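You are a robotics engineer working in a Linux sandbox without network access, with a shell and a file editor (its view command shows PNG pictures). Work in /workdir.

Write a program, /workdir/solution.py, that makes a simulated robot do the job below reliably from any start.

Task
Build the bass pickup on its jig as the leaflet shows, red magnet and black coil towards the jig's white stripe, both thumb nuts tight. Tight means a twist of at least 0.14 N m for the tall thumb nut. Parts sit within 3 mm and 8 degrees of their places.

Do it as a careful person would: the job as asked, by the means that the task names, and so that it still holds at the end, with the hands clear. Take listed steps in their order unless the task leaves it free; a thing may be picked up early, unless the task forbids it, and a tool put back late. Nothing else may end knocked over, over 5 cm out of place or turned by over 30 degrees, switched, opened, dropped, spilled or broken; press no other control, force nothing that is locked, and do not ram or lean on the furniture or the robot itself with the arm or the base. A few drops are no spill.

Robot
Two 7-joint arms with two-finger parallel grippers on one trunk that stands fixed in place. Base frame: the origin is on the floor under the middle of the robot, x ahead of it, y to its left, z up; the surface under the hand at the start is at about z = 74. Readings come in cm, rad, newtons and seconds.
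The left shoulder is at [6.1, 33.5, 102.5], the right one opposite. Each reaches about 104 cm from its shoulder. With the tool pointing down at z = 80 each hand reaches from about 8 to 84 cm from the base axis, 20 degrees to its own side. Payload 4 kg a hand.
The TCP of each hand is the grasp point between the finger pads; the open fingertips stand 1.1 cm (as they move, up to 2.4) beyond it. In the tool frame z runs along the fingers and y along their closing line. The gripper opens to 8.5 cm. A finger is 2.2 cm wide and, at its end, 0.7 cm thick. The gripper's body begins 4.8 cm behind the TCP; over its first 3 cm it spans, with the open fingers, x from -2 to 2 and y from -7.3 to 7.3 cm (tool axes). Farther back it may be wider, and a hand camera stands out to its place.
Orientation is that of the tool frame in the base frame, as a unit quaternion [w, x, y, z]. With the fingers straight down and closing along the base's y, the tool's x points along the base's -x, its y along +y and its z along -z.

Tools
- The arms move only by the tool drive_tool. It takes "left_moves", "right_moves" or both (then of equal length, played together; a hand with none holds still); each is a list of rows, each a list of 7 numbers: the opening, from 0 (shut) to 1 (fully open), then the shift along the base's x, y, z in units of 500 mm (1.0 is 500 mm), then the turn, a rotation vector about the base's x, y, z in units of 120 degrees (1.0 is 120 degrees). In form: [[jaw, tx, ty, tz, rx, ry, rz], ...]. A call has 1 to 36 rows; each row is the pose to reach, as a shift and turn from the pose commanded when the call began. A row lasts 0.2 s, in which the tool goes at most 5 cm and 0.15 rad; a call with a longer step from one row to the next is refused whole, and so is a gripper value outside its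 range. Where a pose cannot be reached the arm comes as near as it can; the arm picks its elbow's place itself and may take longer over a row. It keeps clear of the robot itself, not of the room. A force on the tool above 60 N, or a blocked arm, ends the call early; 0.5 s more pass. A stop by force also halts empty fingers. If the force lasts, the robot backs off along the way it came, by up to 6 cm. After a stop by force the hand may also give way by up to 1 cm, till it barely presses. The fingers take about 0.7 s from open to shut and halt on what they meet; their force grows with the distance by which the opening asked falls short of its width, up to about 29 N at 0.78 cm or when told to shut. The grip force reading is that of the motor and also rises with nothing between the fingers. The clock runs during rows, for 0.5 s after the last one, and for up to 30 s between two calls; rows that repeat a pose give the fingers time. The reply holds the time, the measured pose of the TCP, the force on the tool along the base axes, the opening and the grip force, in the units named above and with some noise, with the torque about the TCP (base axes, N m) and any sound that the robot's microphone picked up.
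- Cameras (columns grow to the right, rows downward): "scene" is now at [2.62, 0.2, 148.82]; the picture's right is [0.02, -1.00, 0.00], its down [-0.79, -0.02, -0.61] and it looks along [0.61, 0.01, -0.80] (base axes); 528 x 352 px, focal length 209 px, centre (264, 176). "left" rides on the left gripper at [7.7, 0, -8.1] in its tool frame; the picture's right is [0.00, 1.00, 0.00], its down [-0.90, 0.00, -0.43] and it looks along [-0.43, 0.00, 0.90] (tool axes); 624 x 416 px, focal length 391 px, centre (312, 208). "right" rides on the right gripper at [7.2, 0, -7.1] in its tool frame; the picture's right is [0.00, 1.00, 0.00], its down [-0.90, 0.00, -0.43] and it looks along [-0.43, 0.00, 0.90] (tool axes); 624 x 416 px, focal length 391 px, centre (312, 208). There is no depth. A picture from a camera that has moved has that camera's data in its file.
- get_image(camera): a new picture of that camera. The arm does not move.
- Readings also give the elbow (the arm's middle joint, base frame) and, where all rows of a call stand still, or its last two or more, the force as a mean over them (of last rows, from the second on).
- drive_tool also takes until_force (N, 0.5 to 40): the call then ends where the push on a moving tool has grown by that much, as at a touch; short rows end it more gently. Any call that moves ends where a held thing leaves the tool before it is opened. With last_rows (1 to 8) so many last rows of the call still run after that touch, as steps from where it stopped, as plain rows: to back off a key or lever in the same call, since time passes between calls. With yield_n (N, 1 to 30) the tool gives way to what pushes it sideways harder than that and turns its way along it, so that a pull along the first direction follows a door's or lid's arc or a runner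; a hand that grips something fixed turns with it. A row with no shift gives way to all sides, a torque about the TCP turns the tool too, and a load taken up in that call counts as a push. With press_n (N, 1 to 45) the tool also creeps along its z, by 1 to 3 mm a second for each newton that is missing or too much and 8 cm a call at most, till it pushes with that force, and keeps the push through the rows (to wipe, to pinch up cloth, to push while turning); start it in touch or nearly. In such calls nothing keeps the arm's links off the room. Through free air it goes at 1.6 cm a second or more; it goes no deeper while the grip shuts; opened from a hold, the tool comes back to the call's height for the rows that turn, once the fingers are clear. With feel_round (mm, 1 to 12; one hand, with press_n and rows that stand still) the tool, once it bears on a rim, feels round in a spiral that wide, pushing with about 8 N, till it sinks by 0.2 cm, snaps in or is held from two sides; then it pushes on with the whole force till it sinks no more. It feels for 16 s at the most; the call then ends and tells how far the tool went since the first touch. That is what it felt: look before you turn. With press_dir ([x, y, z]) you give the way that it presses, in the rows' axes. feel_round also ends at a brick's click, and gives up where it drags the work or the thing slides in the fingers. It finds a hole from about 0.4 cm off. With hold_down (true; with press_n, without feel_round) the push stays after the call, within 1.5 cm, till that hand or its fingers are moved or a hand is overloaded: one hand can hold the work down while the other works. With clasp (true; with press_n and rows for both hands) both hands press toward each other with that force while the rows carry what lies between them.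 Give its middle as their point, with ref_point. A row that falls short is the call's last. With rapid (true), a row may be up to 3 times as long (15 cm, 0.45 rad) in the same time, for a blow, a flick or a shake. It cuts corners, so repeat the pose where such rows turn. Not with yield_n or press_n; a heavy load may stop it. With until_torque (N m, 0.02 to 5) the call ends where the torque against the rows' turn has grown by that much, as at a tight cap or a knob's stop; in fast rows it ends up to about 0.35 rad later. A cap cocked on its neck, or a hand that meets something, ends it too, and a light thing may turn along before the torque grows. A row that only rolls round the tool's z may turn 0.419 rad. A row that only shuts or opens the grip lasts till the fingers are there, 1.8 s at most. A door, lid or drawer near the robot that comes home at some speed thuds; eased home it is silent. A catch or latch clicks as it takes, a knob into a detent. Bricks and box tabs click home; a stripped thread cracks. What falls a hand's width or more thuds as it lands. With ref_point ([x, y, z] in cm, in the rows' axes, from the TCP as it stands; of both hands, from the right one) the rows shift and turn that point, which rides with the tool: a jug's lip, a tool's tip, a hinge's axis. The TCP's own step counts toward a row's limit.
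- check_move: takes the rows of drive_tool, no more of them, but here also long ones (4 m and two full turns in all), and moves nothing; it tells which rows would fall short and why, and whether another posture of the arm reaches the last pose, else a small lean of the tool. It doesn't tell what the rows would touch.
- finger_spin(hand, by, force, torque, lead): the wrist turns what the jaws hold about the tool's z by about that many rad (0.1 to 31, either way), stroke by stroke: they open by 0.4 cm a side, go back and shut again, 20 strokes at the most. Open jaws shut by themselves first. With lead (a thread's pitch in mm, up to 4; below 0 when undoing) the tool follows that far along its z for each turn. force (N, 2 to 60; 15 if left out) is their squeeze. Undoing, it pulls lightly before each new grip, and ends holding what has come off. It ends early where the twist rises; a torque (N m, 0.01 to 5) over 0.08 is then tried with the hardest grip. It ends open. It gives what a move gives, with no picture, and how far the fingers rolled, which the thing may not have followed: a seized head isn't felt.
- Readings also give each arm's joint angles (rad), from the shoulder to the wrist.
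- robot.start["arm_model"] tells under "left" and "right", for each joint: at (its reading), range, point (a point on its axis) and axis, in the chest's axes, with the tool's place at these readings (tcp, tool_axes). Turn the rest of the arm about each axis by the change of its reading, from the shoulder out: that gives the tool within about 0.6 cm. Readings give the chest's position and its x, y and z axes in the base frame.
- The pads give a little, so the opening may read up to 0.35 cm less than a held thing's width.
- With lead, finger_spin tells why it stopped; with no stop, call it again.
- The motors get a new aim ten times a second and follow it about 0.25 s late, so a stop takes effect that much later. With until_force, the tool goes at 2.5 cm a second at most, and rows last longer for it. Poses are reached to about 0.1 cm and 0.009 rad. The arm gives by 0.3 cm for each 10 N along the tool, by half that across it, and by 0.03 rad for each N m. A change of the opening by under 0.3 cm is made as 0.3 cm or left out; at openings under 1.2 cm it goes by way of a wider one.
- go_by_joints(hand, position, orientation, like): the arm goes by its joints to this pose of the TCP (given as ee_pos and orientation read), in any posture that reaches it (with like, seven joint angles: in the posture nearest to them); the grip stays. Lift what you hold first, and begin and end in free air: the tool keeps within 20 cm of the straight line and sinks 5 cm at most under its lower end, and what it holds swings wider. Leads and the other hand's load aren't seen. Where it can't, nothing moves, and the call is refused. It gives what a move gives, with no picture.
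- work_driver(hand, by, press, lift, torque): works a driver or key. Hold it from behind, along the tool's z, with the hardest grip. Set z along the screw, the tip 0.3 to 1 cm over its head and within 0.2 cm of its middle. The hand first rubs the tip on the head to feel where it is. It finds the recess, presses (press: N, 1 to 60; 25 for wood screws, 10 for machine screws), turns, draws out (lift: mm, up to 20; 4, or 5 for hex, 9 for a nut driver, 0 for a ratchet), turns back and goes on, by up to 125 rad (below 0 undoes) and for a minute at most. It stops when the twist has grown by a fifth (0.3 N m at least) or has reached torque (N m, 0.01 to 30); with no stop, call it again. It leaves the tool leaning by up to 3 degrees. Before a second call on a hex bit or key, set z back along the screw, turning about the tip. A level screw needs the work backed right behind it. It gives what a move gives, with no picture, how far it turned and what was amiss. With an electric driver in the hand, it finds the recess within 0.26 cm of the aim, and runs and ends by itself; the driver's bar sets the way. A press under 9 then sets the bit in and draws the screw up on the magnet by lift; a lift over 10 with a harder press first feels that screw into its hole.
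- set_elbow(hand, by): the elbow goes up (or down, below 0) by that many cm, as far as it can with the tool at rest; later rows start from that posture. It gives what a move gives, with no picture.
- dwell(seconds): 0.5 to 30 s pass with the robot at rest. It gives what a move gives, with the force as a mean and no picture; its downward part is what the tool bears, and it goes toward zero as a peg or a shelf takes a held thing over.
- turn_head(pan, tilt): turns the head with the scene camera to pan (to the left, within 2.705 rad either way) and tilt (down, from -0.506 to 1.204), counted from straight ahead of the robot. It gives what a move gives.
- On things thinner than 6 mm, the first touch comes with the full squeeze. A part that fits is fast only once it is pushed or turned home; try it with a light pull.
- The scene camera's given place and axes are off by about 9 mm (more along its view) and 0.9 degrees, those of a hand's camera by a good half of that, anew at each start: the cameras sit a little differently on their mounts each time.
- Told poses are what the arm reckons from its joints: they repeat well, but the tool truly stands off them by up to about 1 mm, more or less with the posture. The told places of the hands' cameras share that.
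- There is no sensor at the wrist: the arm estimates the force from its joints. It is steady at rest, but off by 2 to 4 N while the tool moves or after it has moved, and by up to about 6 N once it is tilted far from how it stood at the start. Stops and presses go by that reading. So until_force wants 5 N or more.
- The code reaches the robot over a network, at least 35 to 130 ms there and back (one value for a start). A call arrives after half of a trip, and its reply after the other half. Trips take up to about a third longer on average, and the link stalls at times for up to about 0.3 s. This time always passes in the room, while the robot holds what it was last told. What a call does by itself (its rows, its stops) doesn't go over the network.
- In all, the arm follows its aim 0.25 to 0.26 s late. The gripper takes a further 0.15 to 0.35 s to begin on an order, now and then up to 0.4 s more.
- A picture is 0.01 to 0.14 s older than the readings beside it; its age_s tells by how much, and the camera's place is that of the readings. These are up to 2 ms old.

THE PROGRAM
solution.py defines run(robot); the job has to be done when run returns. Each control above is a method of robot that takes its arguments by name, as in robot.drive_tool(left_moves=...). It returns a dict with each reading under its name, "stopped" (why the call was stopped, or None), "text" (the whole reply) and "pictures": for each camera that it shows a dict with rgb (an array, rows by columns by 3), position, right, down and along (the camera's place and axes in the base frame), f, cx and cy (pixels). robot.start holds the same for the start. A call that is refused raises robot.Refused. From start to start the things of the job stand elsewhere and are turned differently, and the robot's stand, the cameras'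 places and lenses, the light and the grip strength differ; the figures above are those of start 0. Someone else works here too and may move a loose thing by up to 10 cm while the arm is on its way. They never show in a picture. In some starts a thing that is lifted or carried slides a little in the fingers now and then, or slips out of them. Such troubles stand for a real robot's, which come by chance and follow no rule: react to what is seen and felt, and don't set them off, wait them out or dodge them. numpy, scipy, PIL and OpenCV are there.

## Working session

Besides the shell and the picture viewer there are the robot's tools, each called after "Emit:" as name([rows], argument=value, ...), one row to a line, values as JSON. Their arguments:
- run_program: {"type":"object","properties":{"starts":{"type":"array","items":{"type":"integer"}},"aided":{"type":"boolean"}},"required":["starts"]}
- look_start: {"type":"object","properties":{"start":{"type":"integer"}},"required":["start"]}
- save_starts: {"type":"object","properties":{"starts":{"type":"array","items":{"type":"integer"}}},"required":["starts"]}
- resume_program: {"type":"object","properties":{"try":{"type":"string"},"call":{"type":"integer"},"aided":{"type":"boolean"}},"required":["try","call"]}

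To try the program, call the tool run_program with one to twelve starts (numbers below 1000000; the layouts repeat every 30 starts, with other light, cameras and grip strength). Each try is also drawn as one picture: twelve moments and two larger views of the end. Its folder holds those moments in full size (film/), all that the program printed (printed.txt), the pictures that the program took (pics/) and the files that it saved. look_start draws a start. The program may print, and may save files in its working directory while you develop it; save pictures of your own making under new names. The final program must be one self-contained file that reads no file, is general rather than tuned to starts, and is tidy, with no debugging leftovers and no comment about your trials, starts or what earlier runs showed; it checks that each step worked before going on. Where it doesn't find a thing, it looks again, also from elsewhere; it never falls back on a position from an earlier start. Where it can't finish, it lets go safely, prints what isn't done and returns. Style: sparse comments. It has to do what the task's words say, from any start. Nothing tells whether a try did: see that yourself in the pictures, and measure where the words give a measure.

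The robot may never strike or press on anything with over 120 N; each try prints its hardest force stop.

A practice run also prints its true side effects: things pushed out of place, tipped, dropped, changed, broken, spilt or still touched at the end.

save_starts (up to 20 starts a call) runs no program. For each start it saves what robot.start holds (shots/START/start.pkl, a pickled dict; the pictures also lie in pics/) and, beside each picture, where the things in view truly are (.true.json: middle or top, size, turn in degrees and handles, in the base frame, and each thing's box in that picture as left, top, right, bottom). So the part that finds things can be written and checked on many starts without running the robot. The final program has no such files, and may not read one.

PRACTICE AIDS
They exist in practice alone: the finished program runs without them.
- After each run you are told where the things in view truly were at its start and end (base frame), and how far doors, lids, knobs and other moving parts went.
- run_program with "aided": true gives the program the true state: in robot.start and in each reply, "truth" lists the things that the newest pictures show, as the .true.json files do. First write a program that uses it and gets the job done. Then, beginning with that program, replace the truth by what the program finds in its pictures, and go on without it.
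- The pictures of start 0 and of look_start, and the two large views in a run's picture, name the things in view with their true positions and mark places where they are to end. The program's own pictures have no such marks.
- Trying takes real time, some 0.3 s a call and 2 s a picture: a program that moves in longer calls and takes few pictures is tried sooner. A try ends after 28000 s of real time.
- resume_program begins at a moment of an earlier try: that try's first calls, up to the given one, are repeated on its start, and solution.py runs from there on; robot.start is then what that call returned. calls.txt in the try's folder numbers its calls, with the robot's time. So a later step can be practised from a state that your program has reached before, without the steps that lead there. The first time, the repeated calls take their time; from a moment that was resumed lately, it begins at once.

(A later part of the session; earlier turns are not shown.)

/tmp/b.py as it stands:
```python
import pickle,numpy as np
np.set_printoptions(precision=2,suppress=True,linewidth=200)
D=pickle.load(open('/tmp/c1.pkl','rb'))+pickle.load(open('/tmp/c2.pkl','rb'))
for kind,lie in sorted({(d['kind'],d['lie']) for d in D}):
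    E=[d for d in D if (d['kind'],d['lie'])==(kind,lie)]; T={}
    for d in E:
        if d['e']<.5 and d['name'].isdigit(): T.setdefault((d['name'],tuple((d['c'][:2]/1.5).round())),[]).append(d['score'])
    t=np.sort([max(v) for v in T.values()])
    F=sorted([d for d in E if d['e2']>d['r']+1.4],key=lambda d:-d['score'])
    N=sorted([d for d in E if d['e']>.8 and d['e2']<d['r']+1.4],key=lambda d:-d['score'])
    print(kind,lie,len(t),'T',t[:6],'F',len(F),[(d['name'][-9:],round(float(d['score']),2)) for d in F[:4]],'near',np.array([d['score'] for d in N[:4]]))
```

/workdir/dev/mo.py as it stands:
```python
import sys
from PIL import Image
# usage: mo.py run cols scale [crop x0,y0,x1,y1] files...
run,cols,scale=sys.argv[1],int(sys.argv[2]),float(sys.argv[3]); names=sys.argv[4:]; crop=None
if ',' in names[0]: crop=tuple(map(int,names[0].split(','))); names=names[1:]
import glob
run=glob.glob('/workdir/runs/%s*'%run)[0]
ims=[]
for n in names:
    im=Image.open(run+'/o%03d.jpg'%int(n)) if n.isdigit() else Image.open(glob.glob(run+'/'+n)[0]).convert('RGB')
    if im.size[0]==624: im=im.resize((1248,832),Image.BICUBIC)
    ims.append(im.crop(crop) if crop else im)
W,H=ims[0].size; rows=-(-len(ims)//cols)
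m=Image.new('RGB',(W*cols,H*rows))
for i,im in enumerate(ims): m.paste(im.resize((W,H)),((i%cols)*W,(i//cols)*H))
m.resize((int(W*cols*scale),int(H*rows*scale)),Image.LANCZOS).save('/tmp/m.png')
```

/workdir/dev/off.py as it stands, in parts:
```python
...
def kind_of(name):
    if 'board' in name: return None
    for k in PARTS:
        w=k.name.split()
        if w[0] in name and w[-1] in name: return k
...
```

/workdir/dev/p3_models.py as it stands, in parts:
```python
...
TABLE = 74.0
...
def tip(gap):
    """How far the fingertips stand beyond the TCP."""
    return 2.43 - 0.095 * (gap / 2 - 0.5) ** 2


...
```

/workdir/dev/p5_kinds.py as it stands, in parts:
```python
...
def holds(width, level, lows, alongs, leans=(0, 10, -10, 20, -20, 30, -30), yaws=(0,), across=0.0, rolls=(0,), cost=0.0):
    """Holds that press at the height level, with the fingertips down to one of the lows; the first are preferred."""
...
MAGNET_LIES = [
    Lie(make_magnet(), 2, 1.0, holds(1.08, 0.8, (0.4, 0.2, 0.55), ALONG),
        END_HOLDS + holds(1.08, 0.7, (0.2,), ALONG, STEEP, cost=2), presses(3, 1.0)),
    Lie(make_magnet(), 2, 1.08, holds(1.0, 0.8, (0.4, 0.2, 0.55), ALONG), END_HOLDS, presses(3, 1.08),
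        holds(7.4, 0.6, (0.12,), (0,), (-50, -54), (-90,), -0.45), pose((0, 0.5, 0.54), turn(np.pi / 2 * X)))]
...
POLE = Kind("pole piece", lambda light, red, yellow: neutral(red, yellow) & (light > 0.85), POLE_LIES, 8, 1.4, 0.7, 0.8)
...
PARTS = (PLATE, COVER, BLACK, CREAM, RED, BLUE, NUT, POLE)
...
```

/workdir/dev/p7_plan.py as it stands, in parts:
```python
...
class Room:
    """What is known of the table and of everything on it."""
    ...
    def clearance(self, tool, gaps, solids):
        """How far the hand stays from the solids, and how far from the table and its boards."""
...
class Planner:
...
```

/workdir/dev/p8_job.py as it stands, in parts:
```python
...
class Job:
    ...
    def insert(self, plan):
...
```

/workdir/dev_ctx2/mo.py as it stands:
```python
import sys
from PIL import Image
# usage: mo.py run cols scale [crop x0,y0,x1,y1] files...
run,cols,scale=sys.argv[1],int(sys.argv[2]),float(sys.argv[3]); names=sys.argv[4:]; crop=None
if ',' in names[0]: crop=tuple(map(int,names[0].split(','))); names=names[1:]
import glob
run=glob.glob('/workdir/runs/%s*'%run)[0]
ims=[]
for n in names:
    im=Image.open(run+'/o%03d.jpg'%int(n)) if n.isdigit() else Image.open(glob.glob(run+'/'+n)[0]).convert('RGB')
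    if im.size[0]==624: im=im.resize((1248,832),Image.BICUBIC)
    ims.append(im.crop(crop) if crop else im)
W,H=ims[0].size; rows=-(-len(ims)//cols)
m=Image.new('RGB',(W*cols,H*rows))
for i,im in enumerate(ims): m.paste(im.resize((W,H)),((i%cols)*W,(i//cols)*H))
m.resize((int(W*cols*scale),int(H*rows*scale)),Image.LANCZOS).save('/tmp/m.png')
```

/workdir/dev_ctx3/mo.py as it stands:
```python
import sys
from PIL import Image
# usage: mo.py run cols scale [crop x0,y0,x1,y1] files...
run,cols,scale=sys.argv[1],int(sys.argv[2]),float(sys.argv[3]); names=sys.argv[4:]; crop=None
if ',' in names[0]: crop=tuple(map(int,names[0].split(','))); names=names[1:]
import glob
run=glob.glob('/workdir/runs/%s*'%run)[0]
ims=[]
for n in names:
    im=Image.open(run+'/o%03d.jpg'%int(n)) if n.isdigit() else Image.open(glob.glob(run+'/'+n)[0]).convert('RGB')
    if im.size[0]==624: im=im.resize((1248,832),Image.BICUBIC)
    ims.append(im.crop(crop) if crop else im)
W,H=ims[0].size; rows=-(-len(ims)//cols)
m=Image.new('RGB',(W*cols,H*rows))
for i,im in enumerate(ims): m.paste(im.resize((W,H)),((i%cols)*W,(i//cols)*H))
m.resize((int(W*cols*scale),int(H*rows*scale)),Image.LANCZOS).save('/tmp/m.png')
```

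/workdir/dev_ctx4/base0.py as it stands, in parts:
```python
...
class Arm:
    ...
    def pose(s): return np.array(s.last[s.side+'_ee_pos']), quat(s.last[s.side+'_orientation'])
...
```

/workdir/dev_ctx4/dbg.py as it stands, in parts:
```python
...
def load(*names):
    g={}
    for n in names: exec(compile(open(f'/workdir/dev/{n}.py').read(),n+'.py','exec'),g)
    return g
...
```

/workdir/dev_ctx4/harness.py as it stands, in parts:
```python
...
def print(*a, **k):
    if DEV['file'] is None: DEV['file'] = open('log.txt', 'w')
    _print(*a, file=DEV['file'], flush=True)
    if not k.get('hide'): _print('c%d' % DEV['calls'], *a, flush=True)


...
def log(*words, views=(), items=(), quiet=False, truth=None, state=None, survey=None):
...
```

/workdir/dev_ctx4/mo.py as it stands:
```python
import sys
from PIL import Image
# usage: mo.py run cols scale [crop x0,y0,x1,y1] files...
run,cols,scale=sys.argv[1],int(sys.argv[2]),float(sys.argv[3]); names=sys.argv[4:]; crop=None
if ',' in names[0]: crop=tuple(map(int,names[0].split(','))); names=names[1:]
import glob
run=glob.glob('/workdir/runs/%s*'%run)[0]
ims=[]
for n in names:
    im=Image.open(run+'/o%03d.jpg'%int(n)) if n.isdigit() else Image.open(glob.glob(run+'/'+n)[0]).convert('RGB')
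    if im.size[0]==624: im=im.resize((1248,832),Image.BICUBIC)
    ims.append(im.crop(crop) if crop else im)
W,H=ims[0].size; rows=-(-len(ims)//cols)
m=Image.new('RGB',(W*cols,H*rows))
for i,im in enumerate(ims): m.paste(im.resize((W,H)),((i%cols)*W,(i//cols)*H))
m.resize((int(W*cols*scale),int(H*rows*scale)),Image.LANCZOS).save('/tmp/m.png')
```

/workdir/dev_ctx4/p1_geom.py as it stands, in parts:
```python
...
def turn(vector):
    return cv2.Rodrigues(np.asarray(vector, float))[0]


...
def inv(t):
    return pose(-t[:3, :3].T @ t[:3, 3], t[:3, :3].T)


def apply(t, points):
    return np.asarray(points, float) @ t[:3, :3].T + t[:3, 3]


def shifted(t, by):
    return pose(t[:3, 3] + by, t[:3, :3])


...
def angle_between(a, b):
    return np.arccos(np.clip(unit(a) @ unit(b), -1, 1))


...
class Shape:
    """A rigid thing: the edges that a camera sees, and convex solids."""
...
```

```bash
cd /workdir; sed -n '1,/PLAN cover/p' runs/025_start0/log.txt | grep -E "sits|check|press" | cut -c1-150 | head -22; python3 - <<'E'
import pickle
for f,cs in (('025_start0',(358,360,374,393,445,447)),('025_start1',())):
  for c in cs:
    try: d=pickle.load(open('runs/%s/views/%d.pkl'%(f,c),'rb'))
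    except Exception as e: print(c,'none'); continue
    print(c,[(t['name'][:10],t['centre'],t['yaw'],t['tilt']) for t in d['truth'] if abs(t['centre'][0]-66.6)<3 and abs(t['centre'][1]+6)<8])
E
```

```text
c74 sits base plate 0.80 1.88 [0.03 0.02 0.03] 0.01 0.05 0.00 jig 0.71 [-0.04 -0.01 -0.02] 
c74 check True  T[[[66.60 -6.00 76.80] -90.00 0]] <o005=c72> <o006=c74>
c103 sits red magnet 0.74 1.64 [ 0.04  0.04 -0.01] -0.04 0.02 0.01 jig 0.69 [0.06 0.03 0.05] 
c103 check True  T[[[65.50 -6.00 75.90] 90.00 0]] <o012=c101> <o013=c103>
c125 sits blue magnet 0.76 1.96 [ 0.   -0.03  0.08] 0.02 0.13 0.01 jig 0.70 [0.05 0.06 0.08] 
c125 check True  T[[[67.70 -6.00 75.90] 89.00 0]] <o018=c123> <o019=c125>
c140 sits black coil 0.25 2.20 [-0.11  0.18  0.1 ] -0.10 0.29 0.03 jig 0.75 [0.   0.03 0.05] 
c140 sits red magnet 0.75 2.26 [ 0.   -0.02  0.09] 0.03 0.15 0.00 jig 0.75 [0.   0.03 0.05] 
c140 sits blue magnet 0.78 2.62 [-0.02 -0.07  0.14] 0.08 0.20 0.01 jig 0.75 [0.   0.03 0.05] 
c158 sits black coil 0.76 1.84 [0.08 0.03 0.11] 0.11 0.11 0.01 jig 0.69 [ 0.03 -0.03 -0.06] 
c158 check True  T[[[65.50 -6.00 77.10] 90.00 0]] <o029=c156> <o030=c158>
c176 sits cream coil 0.81 1.66 [ 0.12 -0.03  0.09] 0.07 0.12 0.00 jig 0.69 [ 0.02  0.   -0.05] 
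c176 check True  T[[[67.80 -6.00 77.10] -90.00 0]] <o035=c174> <o036=c176>
c201 sits pole piece 0.56 1.13 [0.17 0.1  0.11] 0.11 0.11 0.00 jig 0.70 [ 0.03 -0.02 -0.03] 
c201 check True  T[[[67.90 -3.10 77.60] 81.00 0]] <o043=c199> <o044=c201>
c219 sits pole piece 0.49 1.13 [0.09 0.14 0.09] 0.09 0.09 0.00 jig 0.71 [ 0.03 -0.05 -0.05] 
c219 check True  T[[[67.80 -4.90 77.60] -96.00 0]] <o049=c217> <o050=c219>
c240 sits pole piece 0.46 1.12 [-0.1   0.09  0.05] 0.05 0.05 0.00 jig 0.73 [ 0.01  0.01 -0.01] 
c240 check True  T[[[67.60 -6.90 77.60] -107.00 0]] <o055=c238> <o056=c240>
c264 sits pole piece 0.47 1.13 [-0.06 -0.03  0.04] 0.04 0.04 0.00 jig 0.74 [-0.    0.01 -0.05] 
c264 check True  T[[[67.60 -8.80 77.60] -120.00 0]] <o063=c262> <o064=c264>
c282 sits pole piece 0.64 1.13 [ 0.09  0.07 -0.05] -0.05 -0.04 0.00 jig 0.69 [ 0.02 -0.03 -0.03] 
358 none
360 none
374 [('brass base', [66.6, -6.1, 76.8], -90.0, 0), ('red bar ma', [65.5, -6.0, 75.9], 91.0, 0), ('black coil', [65.4, -6.1, 77.1], 90.0, 0), ('pole piece', [65.4, -3.3, 77.6], -11.0, 0), ('pole piece', [67.8, -7.0, 77.6], -107.0, 0), ('pole piece', [65.4, -9.5, 78.4], -97.0, 56), ('pole piece', [65.5, -5.2, 77.6], -123.0, 0), ('cream coil', [67.8, -6.1, 77.1], -89.0, 0), ('pole piece', [67.8, -5.2, 77.6], -96.0, 0), ('pole piece', [67.8, -9.0, 77.6], -119.0, 0), ('pole piece', [65.5, -7.1, 77.6], 171.0, 0), ('pole piece', [67.7, -3.2, 77.6], 80.0, 0), ('pickup cov', [66.6, -6.0, 79.7], 90.0, 0)]
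393 [('brass base', [66.6, -6.1, 76.8], -89.0, 0), ('red bar ma', [65.5, -6.0, 75.9], 91.0, 0), ('black coil', [65.5, -6.0, 77.1], 91.0, 0), ('pole piece', [65.5, -3.2, 77.6], -11.0, 0), ('pole piece', [67.8, -7.0, 77.6], -106.0, 0), ('pole piece', [65.0, -9.5, 78.3], -14.0, 90), ('pole piece', [65.5, -5.1, 77.6], -123.0, 0), ('cream coil', [67.7, -6.0, 77.1], -90.0, 0), ('pole piece', [67.7, -5.1, 77.6], -96.0, 0), ('pole piece', [67.8, -8.9, 77.6], -120.0, 0), ('pole piece', [65.5, -7.0, 77.6], 171.0, 0), ('pole piece', [67.7, -3.2, 77.6], 80.0, 0), ('pickup cov', [66.6, -6.1, 77.2], 90.0, 2)]
445 [('brass base', [66.6, -6.0, 76.8], -90.0, 0), ('red bar ma', [65.5, -6.0, 75.9], 90.0, 0), ('black coil', [65.5, -6.0, 77.1], 90.0, 0), ('pole piece', [65.5, -3.2, 77.6], -11.0, 0), ('pole piece', [67.8, -7.0, 77.6], -107.0, 0), ('pole piece', [64.9, -9.4, 78.3], 175.0, 90), ('pole piece', [65.5, -5.1, 77.6], -123.0, 0), ('cream coil', [67.8, -6.0, 77.1], -90.0, 0), ('pole piece', [67.8, -5.1, 77.6], -97.0, 0), ('pole piece', [67.8, -8.9, 77.6], -120.0, 0), ('pole piece', [65.5, -7.0, 77.6], 170.0, 0), ('pickup cov', [66.6, -5.9, 81.2], 90.0, 1)]
447 [('brass base', [66.6, -6.0, 76.8], -90.0, 0), ('red bar ma', [65.5, -6.0, 75.9], 90.0, 0), ('black coil', [65.5, -6.0, 77.1], 90.0, 0), ('pole piece', [65.5, -3.2, 77.6], -11.0, 0), ('pole piece', [67.8, -7.0, 77.6], -107.0, 0), ('pole piece', [64.9, -9.4, 78.3], 175.0, 90), ('pole piece', [65.5, -5.1, 77.6], -123.0, 0), ('cream coil', [67.8, -6.0, 77.1], -90.0, 0), ('pole piece', [67.8, -5.1, 77.6], -97.0, 0), ('pole piece', [67.8, -8.9, 77.6], -120.0, 0), ('pole piece', [65.5, -7.0, 77.6], 170.0, 0), ('pickup cov', [66.4, -6.0, 79.6], 90.0, 0)]
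```

```bash
cd /workdir; python3 dev/mo.py 025_start0 2 0.9 300,150,1000,750 122 103 129 130
```

```text
(no output)
```

```bash
cd /workdir; awk '/^c3(1[0-9]|[2-5][0-9]|6[0-2]) /' runs/025_start0/log.txt | cut -c1-190 | tail -42; grep -E "felt|press" runs/025_start0/log.txt runs/025_start1/log.txt runs/025_start8/log.txt | cut -c1-60,150-230 | head -30
```

```text
c314 descent False 0.20 0.20 [-0.02 -0.02  0.    0.    0.  ] [0.80 0.80 2.50] 
c320 sits pole piece 0.64 1.13 [ 0.05  0.08 -0.  ] -0.01 -0.00 0.00 jig 0.71 [ 0.03  0.03 -0.  ] 
c320 check True  T[[[65.50 -6.90 77.60] 173.00 0]] <o082=c318> <o083=c320>
c320 PLAN pole piece [ 79.25 -37.45  74.72] seat right 0.87 -10.00 0.94 2.74 0.30 
c324 inspect pole piece [0.62] 0.49 [-0.02 0.00 0.00|0.000 0.000 0.000] []  T[[[79.20 -37.40 76.00] 158.00 0]] <o084=c322> <o085=c324>
c325 descended [0.03 -0.07 -0.00|0.003 0.002 0.001] False 2.76 
c326 gripped 0.96 0.94 29.00 [0.50 -0.20 3.40] 
c329 load 0.79 0.32 [0.33 0.02 -0.65|0.002 -0.047 0.001] 
c329 base 0.79 0.55 [0.06 0.13 0.00|0.000 0.000 -0.001]  <o086=c329>
c329 error [0.02 -0.08 -0.70|0.041 -0.003 0.003] 
c331 load 0.64 0.32 [0.01 -0.00 -0.01|0.000 0.002 0.000] 
c331 base 0.86 0.49 [0.09 0.11 0.00|0.000 0.000 -0.002]  <o087=c331>
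c331 error [-0.06 -0.06 -0.40|0.004 0.006 0.000] 
c333 load 0.63 0.41 [0.00 -0.00 -0.01|0.000 -0.001 0.000] 
c333 base 0.86 0.48 [0.10 0.11 0.00|0.000 0.000 -0.006]  <o088=c333>
c333 error [-0.09 -0.06 -0.39|-0.007 0.002 -0.009] 
c335 load 0.56 0.36 [0.04 -0.02 0.01|0.001 0.041 0.000] 
c335 base 0.86 0.44 [0.10 0.11 -0.01|0.000 0.000 -0.009]  <o089=c335>
c335 error [-0.07 -0.25 -0.31|-0.045 0.004 -0.004] 
c337 descent True 1.01 0.30 [-0.04 -0.54 -0.01  0.01 -0.  ] [0.30 1.80 3.20] 
c338 felt stopped in row 3 (right hand): it sank and bears again, or is held from two sides; the commanded pose is now the measured one 0.96 [-0.08 -0.77  0.01  0.   -0.  ] 
c341 load 0.74 0.62 [-0.58 0.01 -0.13|0.001 -0.402 0.000] 
c341 base 0.77 0.56 [0.15 0.10 0.01|0.000 0.000 -0.003]  <o090=c341>
c341 error [0.14 0.73 -0.03|0.401 -0.004 -0.001] 
c343 load 0.78 0.75 [-0.04 0.02 0.01|0.001 0.007 0.001] 
c343 base 0.77 0.44 [0.15 0.14 0.01|0.000 0.000 -0.004]  <o091=c343>
c343 error [-0.05 0.00 -0.01|-0.007 -0.004 -0.002] 
c344 descent True 1.33 0.30 [-0.   -0.04 -0.01 -0.   -0.  ] [0.50 -0.30 3.30] 
c345 felt stopped in row 3 (right hand): it sank and bears again, or is held from two sides; the commanded pose is now the measured one 1.01 [ 0.2  -0.3   0.    0.02 -0.  ] 
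c346 descent True 0.99 0.30 [ 0.01 -0.    0.    0.01 -0.  ] [1.20 -0.80 4.10] 
c347 felt stopped in row 3 (right hand): it sank and bears again, or is held from two sides; the commanded pose is now the measured one 0.98 [-0.26 -0.07  0.01 -0.01  0.  ] 
c350 load 0.91 0.75 [-0.23 -0.01 0.63|-0.001 0.069 -0.000] 
c350 base 0.81 0.44 [0.14 0.14 0.01|0.000 0.000 0.002]  <o092=c350>
c350 error [0.14 -0.04 0.62|-0.064 -0.002 0.003] 
c352 load 0.92 0.75 [0.00 0.00 -0.00|0.000 0.000 0.000] 
c352 base 0.79 0.44 [0.14 0.12 0.00|0.000 0.000 0.001]  <o093=c352>
c352 error [-0.00 -0.00 -0.02|-0.006 -0.002 0.002] 
c353 descent False 0.60 0.40 [-0.06 -0.08 -0.    0.   -0.  ] [1.40 0.40 5.00] 
c359 sits pole piece 0.32 1.60 [ 0.1  -0.03 -0.06] -0.06 -0.06 0.00 jig 0.68 [ 0.02  0.03 -0.08] 
c359 check False  T[[[65.60 -8.20 78.50] -106.00 46]] <o094=c357> <o095=c359>
c361 pressed pole piece 0.11 True [0.00 -0.10 3.80] 
c362 PLAN cover [60.37 23.75 74.82] seat left 0.96 -10.00 5.00 6.80 0.00 
runs/025_start0/log.txt:c194 felt stopped in row 3 (right haasured one 0.40 [-0.06 -0.59  0.04 -0.02 -0.01] 
runs/025_start0/log.txt:c233 felt stopped in row 3 (right haasured one -0.52 [ 0.23  0.46  0.01  0.01 -0.  ] 
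runs/025_start0/log.txt:c257 felt stopped in row 3 (right haasured one -0.21 [ 0.    0.29  0.    0.01 -0.  ] 
runs/025_start0/log.txt:c338 felt stopped in row 3 (right haasured one 0.96 [-0.08 -0.77  0.01  0.   -0.  ] 
runs/025_start0/log.txt:c345 felt stopped in row 3 (right haasured one 1.01 [ 0.2  -0.3   0.    0.02 -0.  ] 
runs/025_start0/log.txt:c347 felt stopped in row 3 (right haasured one 0.98 [-0.26 -0.07  0.01 -0.01  0.  ] 
runs/025_start0/log.txt:c361 pressed pole piece 0.11 True [0
runs/025_start0/log.txt:c378 felt stopped in row 3 (left hansured one 0.22 [-0.04  0.21  0.03 -0.    0.01] 
runs/025_start0/log.txt:c389 pressed cover 0.25 True [0.70 1
runs/025_start0/log.txt:c423 pressed cover 0.23 True [0.70 0
runs/025_start0/log.txt:c461 pressed cover 0.25 True [-0.20 
runs/025_start0/log.txt:c487 felt stopped in row 3 (right haasured one 0.23 [ 0.04 -0.03 -0.   -0.01 -0.  ] 
runs/025_start8/log.txt:c171 felt stopped in row 3 (right haasured one -0.58 [0.1  0.4  0.   0.01 0.  ] 
```

```bash
cd /workdir; cat > /tmp/d.py <<'E'
import sys; sys.path.insert(0,'/workdir/dev')
from off import *
import re
pr=__import__('solution')._print
for f in ['025_start0','025_start8','025_start1']:
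    f='/workdir/runs/'+f; kind=None
    for l in open(f+'/log.txt'):
        if ' PLAN ' in l: kind='pole' in l; first_=True
        m=re.match(r'c(\d+) load (.*)',l)
        if m and kind and (first_ or f.endswith('t0') and int(m[1])>325):
            d=pickle.load(open(f+'/views/%s.pkl'%m[1],'rb')); first_=False
            ps=[(apply(inv(d['tool']),t['centre']),t['tilt']) for t in d['truth'] if 'pole piece' in t['name'] and 'board' not in t['name']]
            ps=[p for p in ps if np.linalg.norm(p[0]-(0,0,2))<2]
            pr(f[-2:],m[1],m[2],ps,'lean %.0f'%np.degrees(angle_between(d['tool'][:3,2],-Z)))
E
OMP_NUM_THREADS=1 python3 /tmp/d.py; python3 dev/mo.py 025_start0 4 0.9 424,330,824,730 86 87 89 90 91 92 94 95
```

```text
t0 185 0.75 0.39 [0.37 0.06 -0.63|0.005 0.002 0.001]  [(array([-0.09,  0.01,  2.96]), 0)] lean 10
t0 210 0.74 0.46 [-0.03 0.05 0.05|0.004 0.026 -0.000]  [(array([-0.04, -0.01,  2.66]), 1)] lean 0
t0 229 0.68 0.59 [-0.28 0.04 0.63|0.001 0.086 0.000]  [(array([ 0.04, -0.  ,  2.62]), 0)] lean 0
t0 249 0.75 0.39 [-0.14 0.03 0.16|0.005 0.022 -0.000]  [(array([ 0.03, -0.01,  2.68]), 1)] lean 0
t0 273 0.82 0.41 [-0.09 0.04 0.06|0.004 0.018 -0.000]  [(array([-0.09, -0.02,  2.68]), 0)] lean 0
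t0 291 0.84 0.39 [-0.08 0.04 0.05|0.006 0.024 -0.000]  [(array([-0.01,  0.01,  2.68]), 0)] lean 0
t0 309 0.81 0.50 [-0.11 0.03 0.08|0.006 0.022 -0.000]  [(array([-0.01, -0.  ,  2.74]), 1)] lean 0
t0 329 0.79 0.32 [0.33 0.02 -0.65|0.002 -0.047 0.001]  [(array([-0.2 , -0.02,  2.76]), 1)] lean 10
t0 331 0.64 0.32 [0.01 -0.00 -0.01|0.000 0.002 0.000]  [(array([-0.14, -0.03,  2.81]), 2)] lean 12
t0 333 0.63 0.41 [0.00 -0.00 -0.01|0.000 -0.001 0.000]  [(array([-0.23, -0.06,  2.77]), 3)] lean 13
t0 335 0.56 0.36 [0.04 -0.02 0.01|0.001 0.041 0.000]  [(array([-0.28, -0.04,  2.78]), 2)] lean 13
t0 341 0.74 0.62 [-0.58 0.01 -0.13|0.001 -0.402 0.000]  [(array([-0.08,  0.01,  2.06]), 34)] lean 10
t0 343 0.78 0.75 [-0.04 0.02 0.01|0.001 0.007 0.001]  [(array([-0.17,  0.03,  2.11]), 11)] lean 33
t0 350 0.91 0.75 [-0.23 -0.01 0.63|-0.001 0.069 -0.000]  [(array([-0.16,  0.01,  2.07]), 12)] lean 33
t0 352 0.92 0.75 [0.00 0.00 -0.00|0.000 0.000 0.000]  [(array([-0.14, -0.03,  2.1 ]), 15)] lean 29
t8 165 0.80 0.48 [-0.03 0.03 0.07|-0.002 0.019 0.000]  [(array([-0.03,  0.05,  2.75]), 1)] lean 0
t8 198 0.79 0.48 [0.03 0.03 0.04|0.002 0.021 -0.000]  [(array([0.05, 0.04, 2.74]), 0)] lean 0
t8 216 0.80 0.41 [-0.00 0.02 0.05|0.002 0.018 -0.000]  [(array([-0.04, -0.01,  2.71]), 1)] lean 0
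t8 234 0.71 0.48 [-0.02 0.03 0.07|0.002 0.017 -0.000]  [(array([-0.  ,  0.06,  2.75]), 1)] lean 0
t8 274 0.75 0.39 [0.00 0.01 0.04|0.004 0.018 -0.000]  [(array([-0.05,  0.02,  2.71]), 0)] lean 0
t8 294 0.74 0.43 [0.03 0.00 0.02|0.003 0.022 -0.000]  [(array([-0.05,  0.08,  2.67]), 1)] lean 0
t8 313 0.59 0.49 [0.19 0.05 0.12|-0.001 0.071 0.003]  [(array([-0.29,  0.09,  2.75]), 178)] lean 42
t8 326 0.78 0.46 [0.01 -0.01 0.03|0.004 0.024 -0.000]  [(array([0.01, 0.05, 2.79]), 179)] lean 0
t1 322 0.70 0.39 [0.00 0.03 0.04|0.004 0.024 -0.000]  [(array([-0.04,  0.01,  2.7 ]), 0)] lean 0
t1 342 0.75 0.35 [-0.02 0.03 0.03|0.002 0.019 -0.000]  [(array([-0.06,  0.03,  2.79]), 0)] lean 0
t1 360 0.61 0.46 [-0.05 0.04 0.05|0.003 0.019 -0.000]  [(array([-0.05, -0.04,  2.74]), 1)] lean 0
t1 378 0.64 0.48 [-0.06 0.04 0.10|-0.003 0.018 0.000]  [(array([-0.07,  0.07,  2.66]), 1)] lean 0
t1 396 0.83 0.35 [-0.04 0.02 0.04|0.005 0.014 -0.000]  [(array([-0.13, -0.  ,  2.72]), 1)] lean 0
t1 414 0.82 0.46 [-0.03 0.02 0.05|0.001 0.024 -0.000]  [(array([-0.1 , -0.01,  2.72]), 0)] lean 0
t1 434 0.82 0.39 [-0.05 0.03 0.08|-0.001 0.027 0.000]  [(array([-0.07,  0.06,  2.8 ]), 1)] lean 0
t1 452 0.69 0.39 [0.00 0.04 0.04|0.000 0.023 -0.000]  [(array([-0.04,  0.05,  2.82]), 1)] lean 0
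```

View /tmp/m.png

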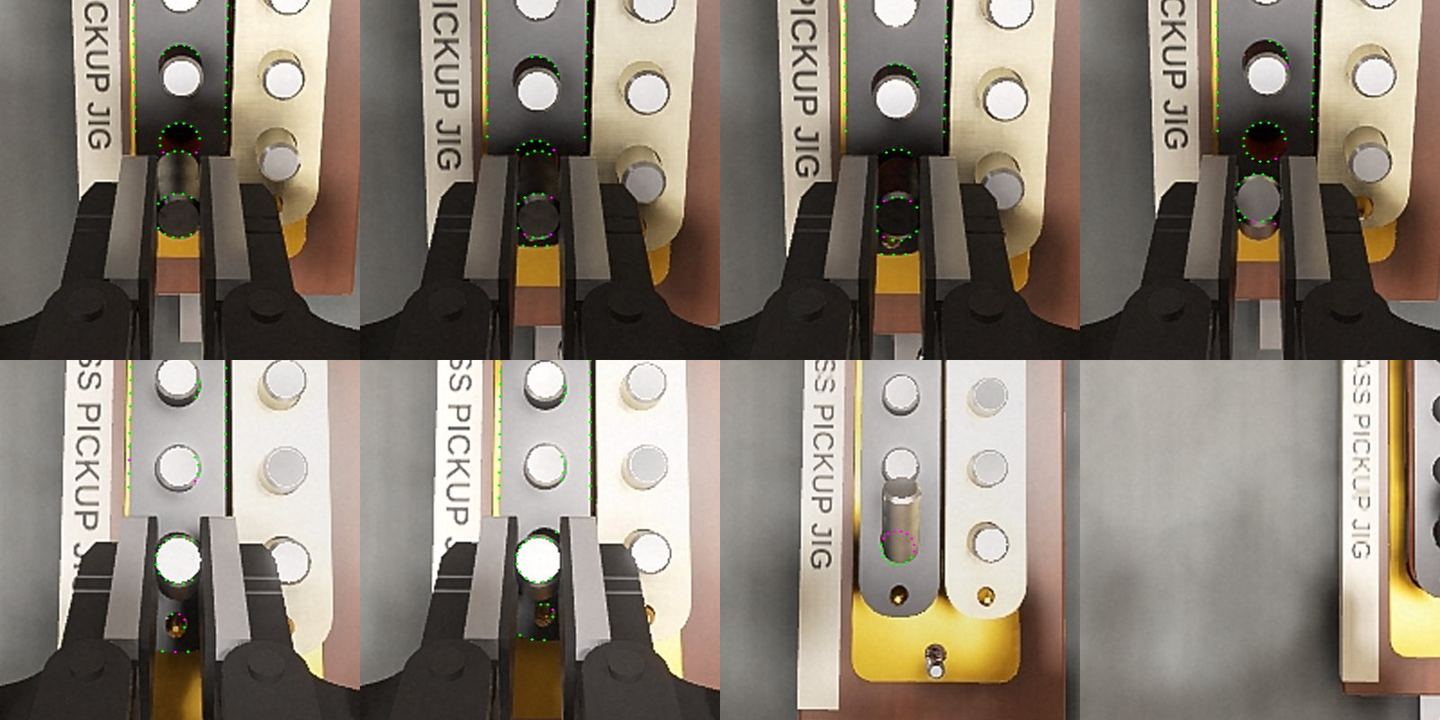

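```bash
cd /workdir; cat /tmp/o1 /tmp/o2; python3 /tmp/b.py; cat > /tmp/d.py <<'E'
import sys; sys.path.insert(0,'/workdir/dev')
from off import *
import re
pr=__import__('solution')._print
for f in sorted(glob.glob('/workdir/runs/02[015]_start*')+glob.glob('/workdir/runs/01[6-9]_start*')):
    if not os.path.exists(f+'/log.txt') or not os.path.exists(f+'/views'): continue
    kind=None; out=[]
    for l in open(f+'/log.txt'):
        if ' PLAN ' in l: kind=[k for k in PARTS if k.name in l][0]; prev=None
        if ' slip ' in l: out.append('SLIP '+kind.name+' '+l[:5])
        if ' descent ' in l: prev=None;kind2=1
        m=re.match(r'c(\d+) load \S+ \S+ \[(.*)\|(.*)\]',l)
        if m and os.path.exists(f+'/views/%s.pkl'%m[1]):
            d=pickle.load(open(f+'/views/%s.pkl'%m[1],'rb'))
            ps=[(apply(inv(d['tool']),t['centre']),t['tilt']) for t in d['truth'] if kind_of(t['name']) is kind]
            ps=[p for p in ps if np.linalg.norm(p[0]-(0,0,2))<(2 if kind is POLE else 6)]
            e=np.array(m[2].split(),float); r=np.array(m[3].split(),float)
            if np.linalg.norm(e)>.25 or np.abs(r).max()>.1 : out.append('%s c%s %s %s T%s'%(kind.name,m[1],e,r.round(2),ps[:1]))
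    if not f.endswith('025_start0'): pr(f[-11:],*out,sep='\n   ')
E
OMP_NUM_THREADS=1 python3 /tmp/d.py | sed 's/array//'
```

```text
base plate 0 19 T [0.72 0.73 0.73 0.74 0.76 0.77] F 1 [('16', 0.03)] near [0.26 0.23 0.23 0.22]
black coil 0 19 T [0.61 0.71 0.72 0.73 0.73 0.76] F 13 [('tart5c140', 0.15), ('start5c69', 0.15), ('tart5c238', 0.14), ('start5c69', 0.13)] near [0.67 0.54 0.53 0.52]
blue magnet 0 19 T [0.58 0.58 0.62 0.62 0.63 0.64] F 0 [] near [0.2  0.18 0.18 0.18]
cover 0 19 T [0.38 0.65 0.67 0.67 0.68 0.69] F 81 [('tart8c254', 0.08), ('tart8c265', 0.07), ('tart8c393', 0.07), ('tart8c265', 0.07)] near [0.59 0.59 0.54 0.54]
cream coil 0 19 T [0.71 0.73 0.73 0.74 0.75 0.76] F 3 [('tart5c110', 0.11), ('tart1c188', 0.1), ('tart1c114', 0.08)] near [0.58 0.58 0.57 0.57]
pole piece 0 144 T [0.45 0.52 0.53 0.54 0.55 0.57] F 572 [('start2c81', 0.23), ('tart8c254', 0.22), ('start2c81', 0.22), ('start2c81', 0.22)] near [0.19 0.18 0.17 0.16]
pole piece 1 8 T [0.27 0.37 0.62 0.65 0.65 0.71] F 385 [('tart8c430', 0.32), ('tart8c370', 0.29), ('tart8c430', 0.28), ('tart8c370', 0.26)] near [0.29 0.28 0.26 0.22]
red magnet 0 19 T [0.56 0.57 0.63 0.64 0.64 0.66] F 0 [] near [0.18 0.16 0.15 0.13]
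thumb nut 0 0 T [] F 243 [('5', 0.22), ('8', 0.19), ('tart0c140', 0.19), ('tart1c188', 0.17)] near [0.25 0.24 0.21 0.19]
thumb nut 1 37 T [0.42 0.43 0.44 0.45 0.46 0.46] F 198 [('tart8c381', 0.13), ('2', 0.1), ('2', 0.1), ('start5c69', 0.1)] near [0.24 0.23 0.2  0.2 ]
/021_start2
   SLIP base plate c70 s
   pole piece c303 [-0.81  0.01 -0.51] [ 0.  -0.4  0. ] T[(([-0.47, -0.04,  3.05]), 1)]
/021_start3
   pole piece c271 [-0.36  0.02  0.55] [-0.    0.05  0.  ] T[(([-0.03,  0.06,  2.69]), 1)]
/021_start5
   SLIP base plate c62 s
   base plate c78 [-0.15  0.01  0.61] [ 0.   -0.15 -0.  ] T[(([4.23, 0.02, 1.88]), 8)]
   base plate c80 [-0.16 -0.01  0.38] [-0.  -0.1 -0. ] T[(([4.22, 0.03, 2.45]), 5)]
   base plate c82 [-0.21  0.02  0.36] [ 0.   -0.09  0.  ] T[(([4.18, 0.04, 2.81]), 5)]
   base plate c84 [-0.19 -0.    0.29] [ 0.   -0.07 -0.  ] T[(([4.16, 0.1 , 3.08]), 5)]
   SLIP blue magnet c227 
/021_start7
/025_start1
   red magnet c101 [-0.28 -0.    0.31] [-0.   -0.05  0.  ] T[(([-0.44,  0.  ,  1.43]), 180)]
   red magnet c136 [-0.3  -0.    0.65] [-0.    0.18  0.  ] T[(([-0.56, -0.03,  1.5 ]), 180)]
   red magnet c210 [-0.58  0.01  0.92] [-0.    0.11 -0.  ] T[(([-0.58,  0.01,  1.57]), 174)]
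025_start20
/025_start8
   pole piece c167 [-0.32 -0.04  0.57] [-0.    0.05  0.  ] T[(([-0.03,  0.04,  2.68]), 1)]
```

```bash
cd /workdir; awk '/^c(7[6-9]|[89][0-9]|1[0-9][0-9]|2[0-6][0-9]) |^the/' runs/025_start1/log.txt | grep -vE "^c[0-9]+ (base|error|sits|board )" | cut -c1-175 | head -64; grep -E "^c(29[0-9]|30[0-9]|31[0-9]) " runs/021_start2/log.txt | grep -E "PLAN|load|desc|felt|check" | cut -c1-150
```

```text
c79 inspect red magnet [0.58] 0.58 [-0.04 -0.04 -0.06|-0.000 0.000 -0.002] [0.58 0.80]  T[[[63.60 22.20 74.50] -25.00 90]] <o007=c77> <o008=c79>
c80 descended [0.07 0.05 0.01|0.001 0.001 0.005] False 2.07 
c81 gripped 0.99 1.08 42.10 [1.40 -1.60 0.70] 
c85 gauged [0.99 0.99 0.99 0.99] 
c87 PLAN red magnet [63.6  22.23 74.02] turn right 2.72 -50.00 7.40 8.50 0.70 
c88 via clearing right False None [27.88 62.05 -16.01|0.502 -0.774 1.059] 
c90 swing 
c95 inspect red magnet [0.61] 0.64 [0.13 0.01 -0.04|0.001 -0.001 -0.005] [0.40 0.61]  T[[[63.60 22.30 74.50] -26.00 90]] <o009=c93> <o010=c95>
c96 descended [-0.04 0.03 0.00|0.001 -0.005 -0.002] False 8.53 
c97 gripped 7.41 7.40 42.00 [-1.30 -2.70 2.80] 
c101 load 0.75 0.89 [-0.28 -0.00 0.31|-0.001 -0.047 0.001] 
c101 held  <o011=c101>
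c103 set down False [-0.01 -0.00 -0.70|0.001 0.000 -0.003] [0.40 -1.60 1.20] 
c105 PLAN red magnet [ 40.   -28.    73.98] seat right 0.36 0.00 1.08 2.88 0.00 
c109 inspect red magnet [0.27] 0.42 [0.39 0.37 0.14|0.118 0.010 -0.014] [0.27 0.35]  T[[[41.10 -26.90 74.50] -45.00 90]] <o012=c107> <o013=c109>
the red magnet is not where it was seen; looking again
c114 candidate red magnet 0 0.54 0.44 [ 41.14 -26.89  74.03] 
c114 looked again [ 40.   -28.    74.98] [0 0 0 0 0 0 0 0]  <o014=c112> <o015=c114>
c114 PLAN red magnet [ 41.14 -26.89  74.03] seat right 0.29 0.00 1.08 2.88 0.00 
c118 inspect red magnet [0.56] 0.55 [0.01 0.02 -0.01|0.001 -0.000 0.000] [0.56 0.73]  T[[[41.10 -26.90 74.50] -45.00 90]] <o016=c116> <o017=c118>
c119 descended [-0.02 0.00 0.00|-0.005 -0.005 0.001] False 2.92 
c120 gripped 0.99 1.08 41.70 [0.10 -1.20 0.70] 
c124 gauged [0.99 0.99 0.99 0.99] 
c126 PLAN red magnet [ 41.14 -26.87  74.02] turn right 1.96 -50.00 7.40 8.50 0.70 
c130 inspect red magnet [0.63] 0.58 [-0.01 -0.01 -0.04|-0.001 0.001 0.000] [0.47 0.63]  T[[[41.10 -26.90 74.50] -45.00 90]] <o018=c128> <o019=c130>
c131 descended [0.01 0.02 0.09|0.004 -0.000 0.005] False 8.47 
c132 gripped 7.41 7.40 41.60 [-1.20 -0.30 3.80] 
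c136 load 0.82 0.96 [-0.30 -0.00 0.65|-0.001 0.175 0.001] 
c136 held  <o020=c136>
c138 set down False [0.01 -0.00 -0.76|-0.002 0.003 -0.002] [-0.40 -1.30 1.00] 
c140 PLAN red magnet [ 40.   -28.    73.98] seat right 0.36 0.00 1.08 2.88 0.00 
c144 inspect red magnet [0.52] 0.52 [-0.12 -0.18 0.04|0.000 -0.000 0.000] [0.52 0.74]  T[[[39.90 -28.20 74.50] 135.00 90]] <o021=c142> <o022=c144>
c145 descended [-0.04 0.03 0.06|0.003 -0.003 0.001] False 2.92 
c146 gripped 0.99 1.08 42.20 [-0.50 -1.00 2.10] 
c150 gauged [0.99 0.99 0.99 0.99] 
c152 PLAN red magnet [ 39.88 -28.18  74.02] aside left 1.45 0.00 1.00 2.80 0.00 
c152 via clearing right False None [-9.97 -9.77 21.57|0.004 -0.002 0.790] 
c154 swing 
c160 inspect red magnet [0.78] 0.80 [-0.02 0.01 -0.02|-0.000 0.000 0.003] [0.61 0.78]  T[[[39.90 -28.20 74.50] 135.00 90]] <o023=c158> <o024=c160>
c161 descended [-0.01 0.00 -0.03|-0.001 -0.002 -0.002] False 2.86 
c162 gripped 0.99 1.00 42.10 [0.20 -2.20 1.20] 
c166 gauged [0.99 0.99 0.99 0.99] 
c170 set down False [0.06 -0.02 -0.04|-0.004 -0.004 -0.000] [0.40 -2.40 1.30] 
c172 PLAN red magnet [ 40.   -28.    73.98] turn right 1.71 -50.00 7.40 8.50 0.70 
c173 via clearing right False None [4.03 9.26 -16.08|0.685 -0.683 1.457] 
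c175 swing 
c180 inspect red magnet [0.56] 0.55 [-0.01 0.00 -0.01|0.002 0.000 0.005] [0.43 0.56]  T[[[39.90 -28.00 74.50] -180.00 90]] <o025=c178> <o026=c180>
c181 descended [-0.01 -0.03 0.03|0.002 -0.004 0.003] False 8.53 
c182 gripped 0.00 7.40 33.40 [-2.80 -5.70 15.10] 
the fingers missed the red magnet; looking again
c188 gone red magnet 0.02 [ 40.15 -27.98  73.98] 
c188 candidate red magnet 0 0.55 0.44 [ 39.95 -33.1   74.04] 
c188 looked again [ 40.   -28.    74.98] [0 0 0 0 0 0 0 0]  <o027=c186> <o028=c188>
c188 PLAN red magnet [ 39.95 -33.1   74.04] seat right 0.35 0.00 1.08 2.88 0.00 
c192 inspect red magnet [0.62] 0.67 [0.04 -0.01 0.06|0.012 -0.008 -0.003] [0.62 0.72]  T[[[40.00 -33.10 74.50] -180.00 90]] <o029=c190> <o030=c192>
c193 descended [0.05 -0.04 0.03|0.002 -0.000 -0.003] False 2.92 
c194 gripped 0.99 1.08 41.90 [0.40 -1.20 2.10] 
c198 gauged [0.99 0.99 0.99 0.99] 
c200 PLAN red magnet [ 39.99 -33.11  74.1 ] turn right 1.83 -50.00 7.40 8.50 0.70 
c200 via clearing right False None [-6.03 -0.71 5.41|0.667 -0.702 1.460] 
c205 inspect red magnet [0.65] 0.64 [-0.01 0.12 -0.09|0.085 0.034 0.008] [0.48 0.65]  T[[[40.00 -33.10 74.50] -180.00 90]] <o031=c203> <o032=c205>
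c206 descended [-0.02 -0.05 -0.04|0.003 -0.002 -0.008] False 8.53 
c207 gripped 7.41 7.40 41.70 [-2.20 -3.70 5.90] 
c210 load 0.81 1.00 [-0.58 0.01 0.92|-0.002 0.113 -0.001] 
c292 check True  T[[[65.40 -6.90 77.60] 147.00 0]] <o076=c290> <o077=c292>
c292 PLAN pole piece [79.16  3.21 74.01] seat right 1.55 -20.00 2.74 0.10 
c297 descended [-0.04 0.02 0.00|-0.002 0.001 -0.001] False 2.72 
c301 load 0.78 0.30 [-0.02 0.03 0.02|0.003 0.009 0.001] 
c303 load 0.71 0.75 [-0.81 0.01 -0.51|0.001 -0.404 0.000] 
c305 load 0.47 0.75 [0.04 -0.01 -0.00|-0.000 -0.002 -0.000] 
c307 load 0.57 0.75 [0.02 0.00 -0.01|-0.000 0.004 -0.000] 
c309 descent True 1.42 0.30 [ 0.01  0.08 -0.   -0.    0.  ] [2.20 1.60 -0.10] 
c310 felt stopped in row 3 (right hand): it sank and bears again, or is held from two sides; the commanded pose is now the measured one 0.41 [-0.    0
c311 descent False 0.40 0.30 [-0.    0.02  0.    0.    0.  ] [0.30 2.20 2.20] 
c319 check True  T[[[65.40 -8.90 77.60] 101.00 0]] <o084=c317> <o085=c319>
c319 PLAN cover [55.93 25.43 74.56] seat left 1.00 0.00 6.80 0.00 
```

```bash
cd /workdir; python3 /tmp/b.py | grep -E "pole|nut"; cat > /tmp/d.py <<'E'
import sys; sys.path.insert(0,'/workdir/dev')
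from off import *
pr=__import__('solution')._print
room=Room(); pl=Planner(room,[])
lie=MAGNET_LIES[1]
for lean in (8,14,20):
  for across in (-.6,-.4,-.2):
    for total in (62,66):
        h=holds(7.4,0.6,(0.14,),(0,),(lean,),(90,),across)[0]
        g=np.stack(np.meshgrid([0],np.linspace(-.5,.5,21),np.linspace(0,1.08,21)),-1).reshape(-1,3); u=apply(inv(h.tool),g)
        cover=((np.abs(u[:,0])<1.1)&(u[:,2]<tip(7.4))).mean()
        out=[]
        for s in (1,-1):
            t=pose(rotation=turn(s*np.radians(total)*X)); t=shifted(t,(TABLE-apply(t,lie.outline)[:,2].min())*Z)
            tool=t@h.tool; out.append('up%d lean%.0f clear %.2f'%(tool[2,0]>0,np.degrees(angle_between(tool[:3,2],-Z)),room.clearance(tool,(7.8,7.4),Shape())[1]))
        pr(lean,across,total,'cover %.2f'%cover,out)
E
OMP_NUM_THREADS=1 python3 /tmp/d.py
```

```text
pole piece 0 200 T [0.45 0.48 0.52 0.53 0.54 0.54] F 608 [('start2c81', 0.23), ('tart8c254', 0.22), ('start2c81', 0.22), ('start2c81', 0.22)] near [0.19 0.18 0.17 0.16]
pole piece 1 8 T [0.27 0.37 0.62 0.65 0.65 0.71] F 413 [('tart8c430', 0.32), ('tart8c370', 0.29), ('tart8c430', 0.28), ('tart8c370', 0.26)] near [0.29 0.28 0.26 0.22]
thumb nut 0 0 T [] F 284 [('5', 0.22), ('12', 0.21), ('8', 0.19), ('tart0c140', 0.19)] near [0.25 0.24 0.21 0.19]
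thumb nut 1 51 T [0.36 0.42 0.43 0.44 0.45 0.45] F 237 [('11', 0.15), ('11', 0.15), ('29', 0.14), ('tart8c381', 0.13)] near [0.24 0.23 0.2  0.2 ]
8 -0.6 62 cover 0.59 ['up0 lean70 clear -7.33', 'up1 lean54 clear 0.23']
8 -0.6 66 cover 0.59 ['up0 lean74 clear -8.18', 'up1 lean58 clear 0.20']
8 -0.4 62 cover 0.67 ['up0 lean70 clear -7.16', 'up1 lean54 clear 0.05']
8 -0.4 66 cover 0.67 ['up0 lean74 clear -8.00', 'up1 lean58 clear 0.02']
8 -0.2 62 cover 0.69 ['up0 lean70 clear -6.98', 'up1 lean54 clear -0.13']
8 -0.2 66 cover 0.69 ['up0 lean74 clear -7.81', 'up1 lean58 clear -0.17']
14 -0.6 62 cover 0.46 ['up0 lean76 clear -8.48', 'up1 lean48 clear 0.32']
14 -0.6 66 cover 0.46 ['up0 lean80 clear -9.28', 'up1 lean52 clear 0.28']
14 -0.4 62 cover 0.54 ['up0 lean76 clear -8.30', 'up1 lean48 clear 0.15']
14 -0.4 66 cover 0.54 ['up0 lean80 clear -9.09', 'up1 lean52 clear 0.10']
14 -0.2 62 cover 0.58 ['up0 lean76 clear -8.12', 'up1 lean48 clear -0.03']
14 -0.2 66 cover 0.58 ['up0 lean80 clear -8.91', 'up1 lean52 clear -0.08']
20 -0.6 62 cover 0.46 ['up0 lean82 clear -9.21', 'up1 lean42 clear 0.11']
20 -0.6 66 cover 0.46 ['up0 lean86 clear -9.94', 'up1 lean46 clear 0.04']
20 -0.4 62 cover 0.52 ['up0 lean82 clear -9.04', 'up1 lean42 clear -0.07']
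20 -0.4 66 cover 0.52 ['up0 lean86 clear -9.76', 'up1 lean46 clear -0.14']
20 -0.2 62 cover 0.59 ['up0 lean82 clear -8.86', 'up1 lean42 clear -0.25']
20 -0.2 66 cover 0.59 ['up0 lean86 clear -9.57', 'up1 lean46 clear -0.33']
```

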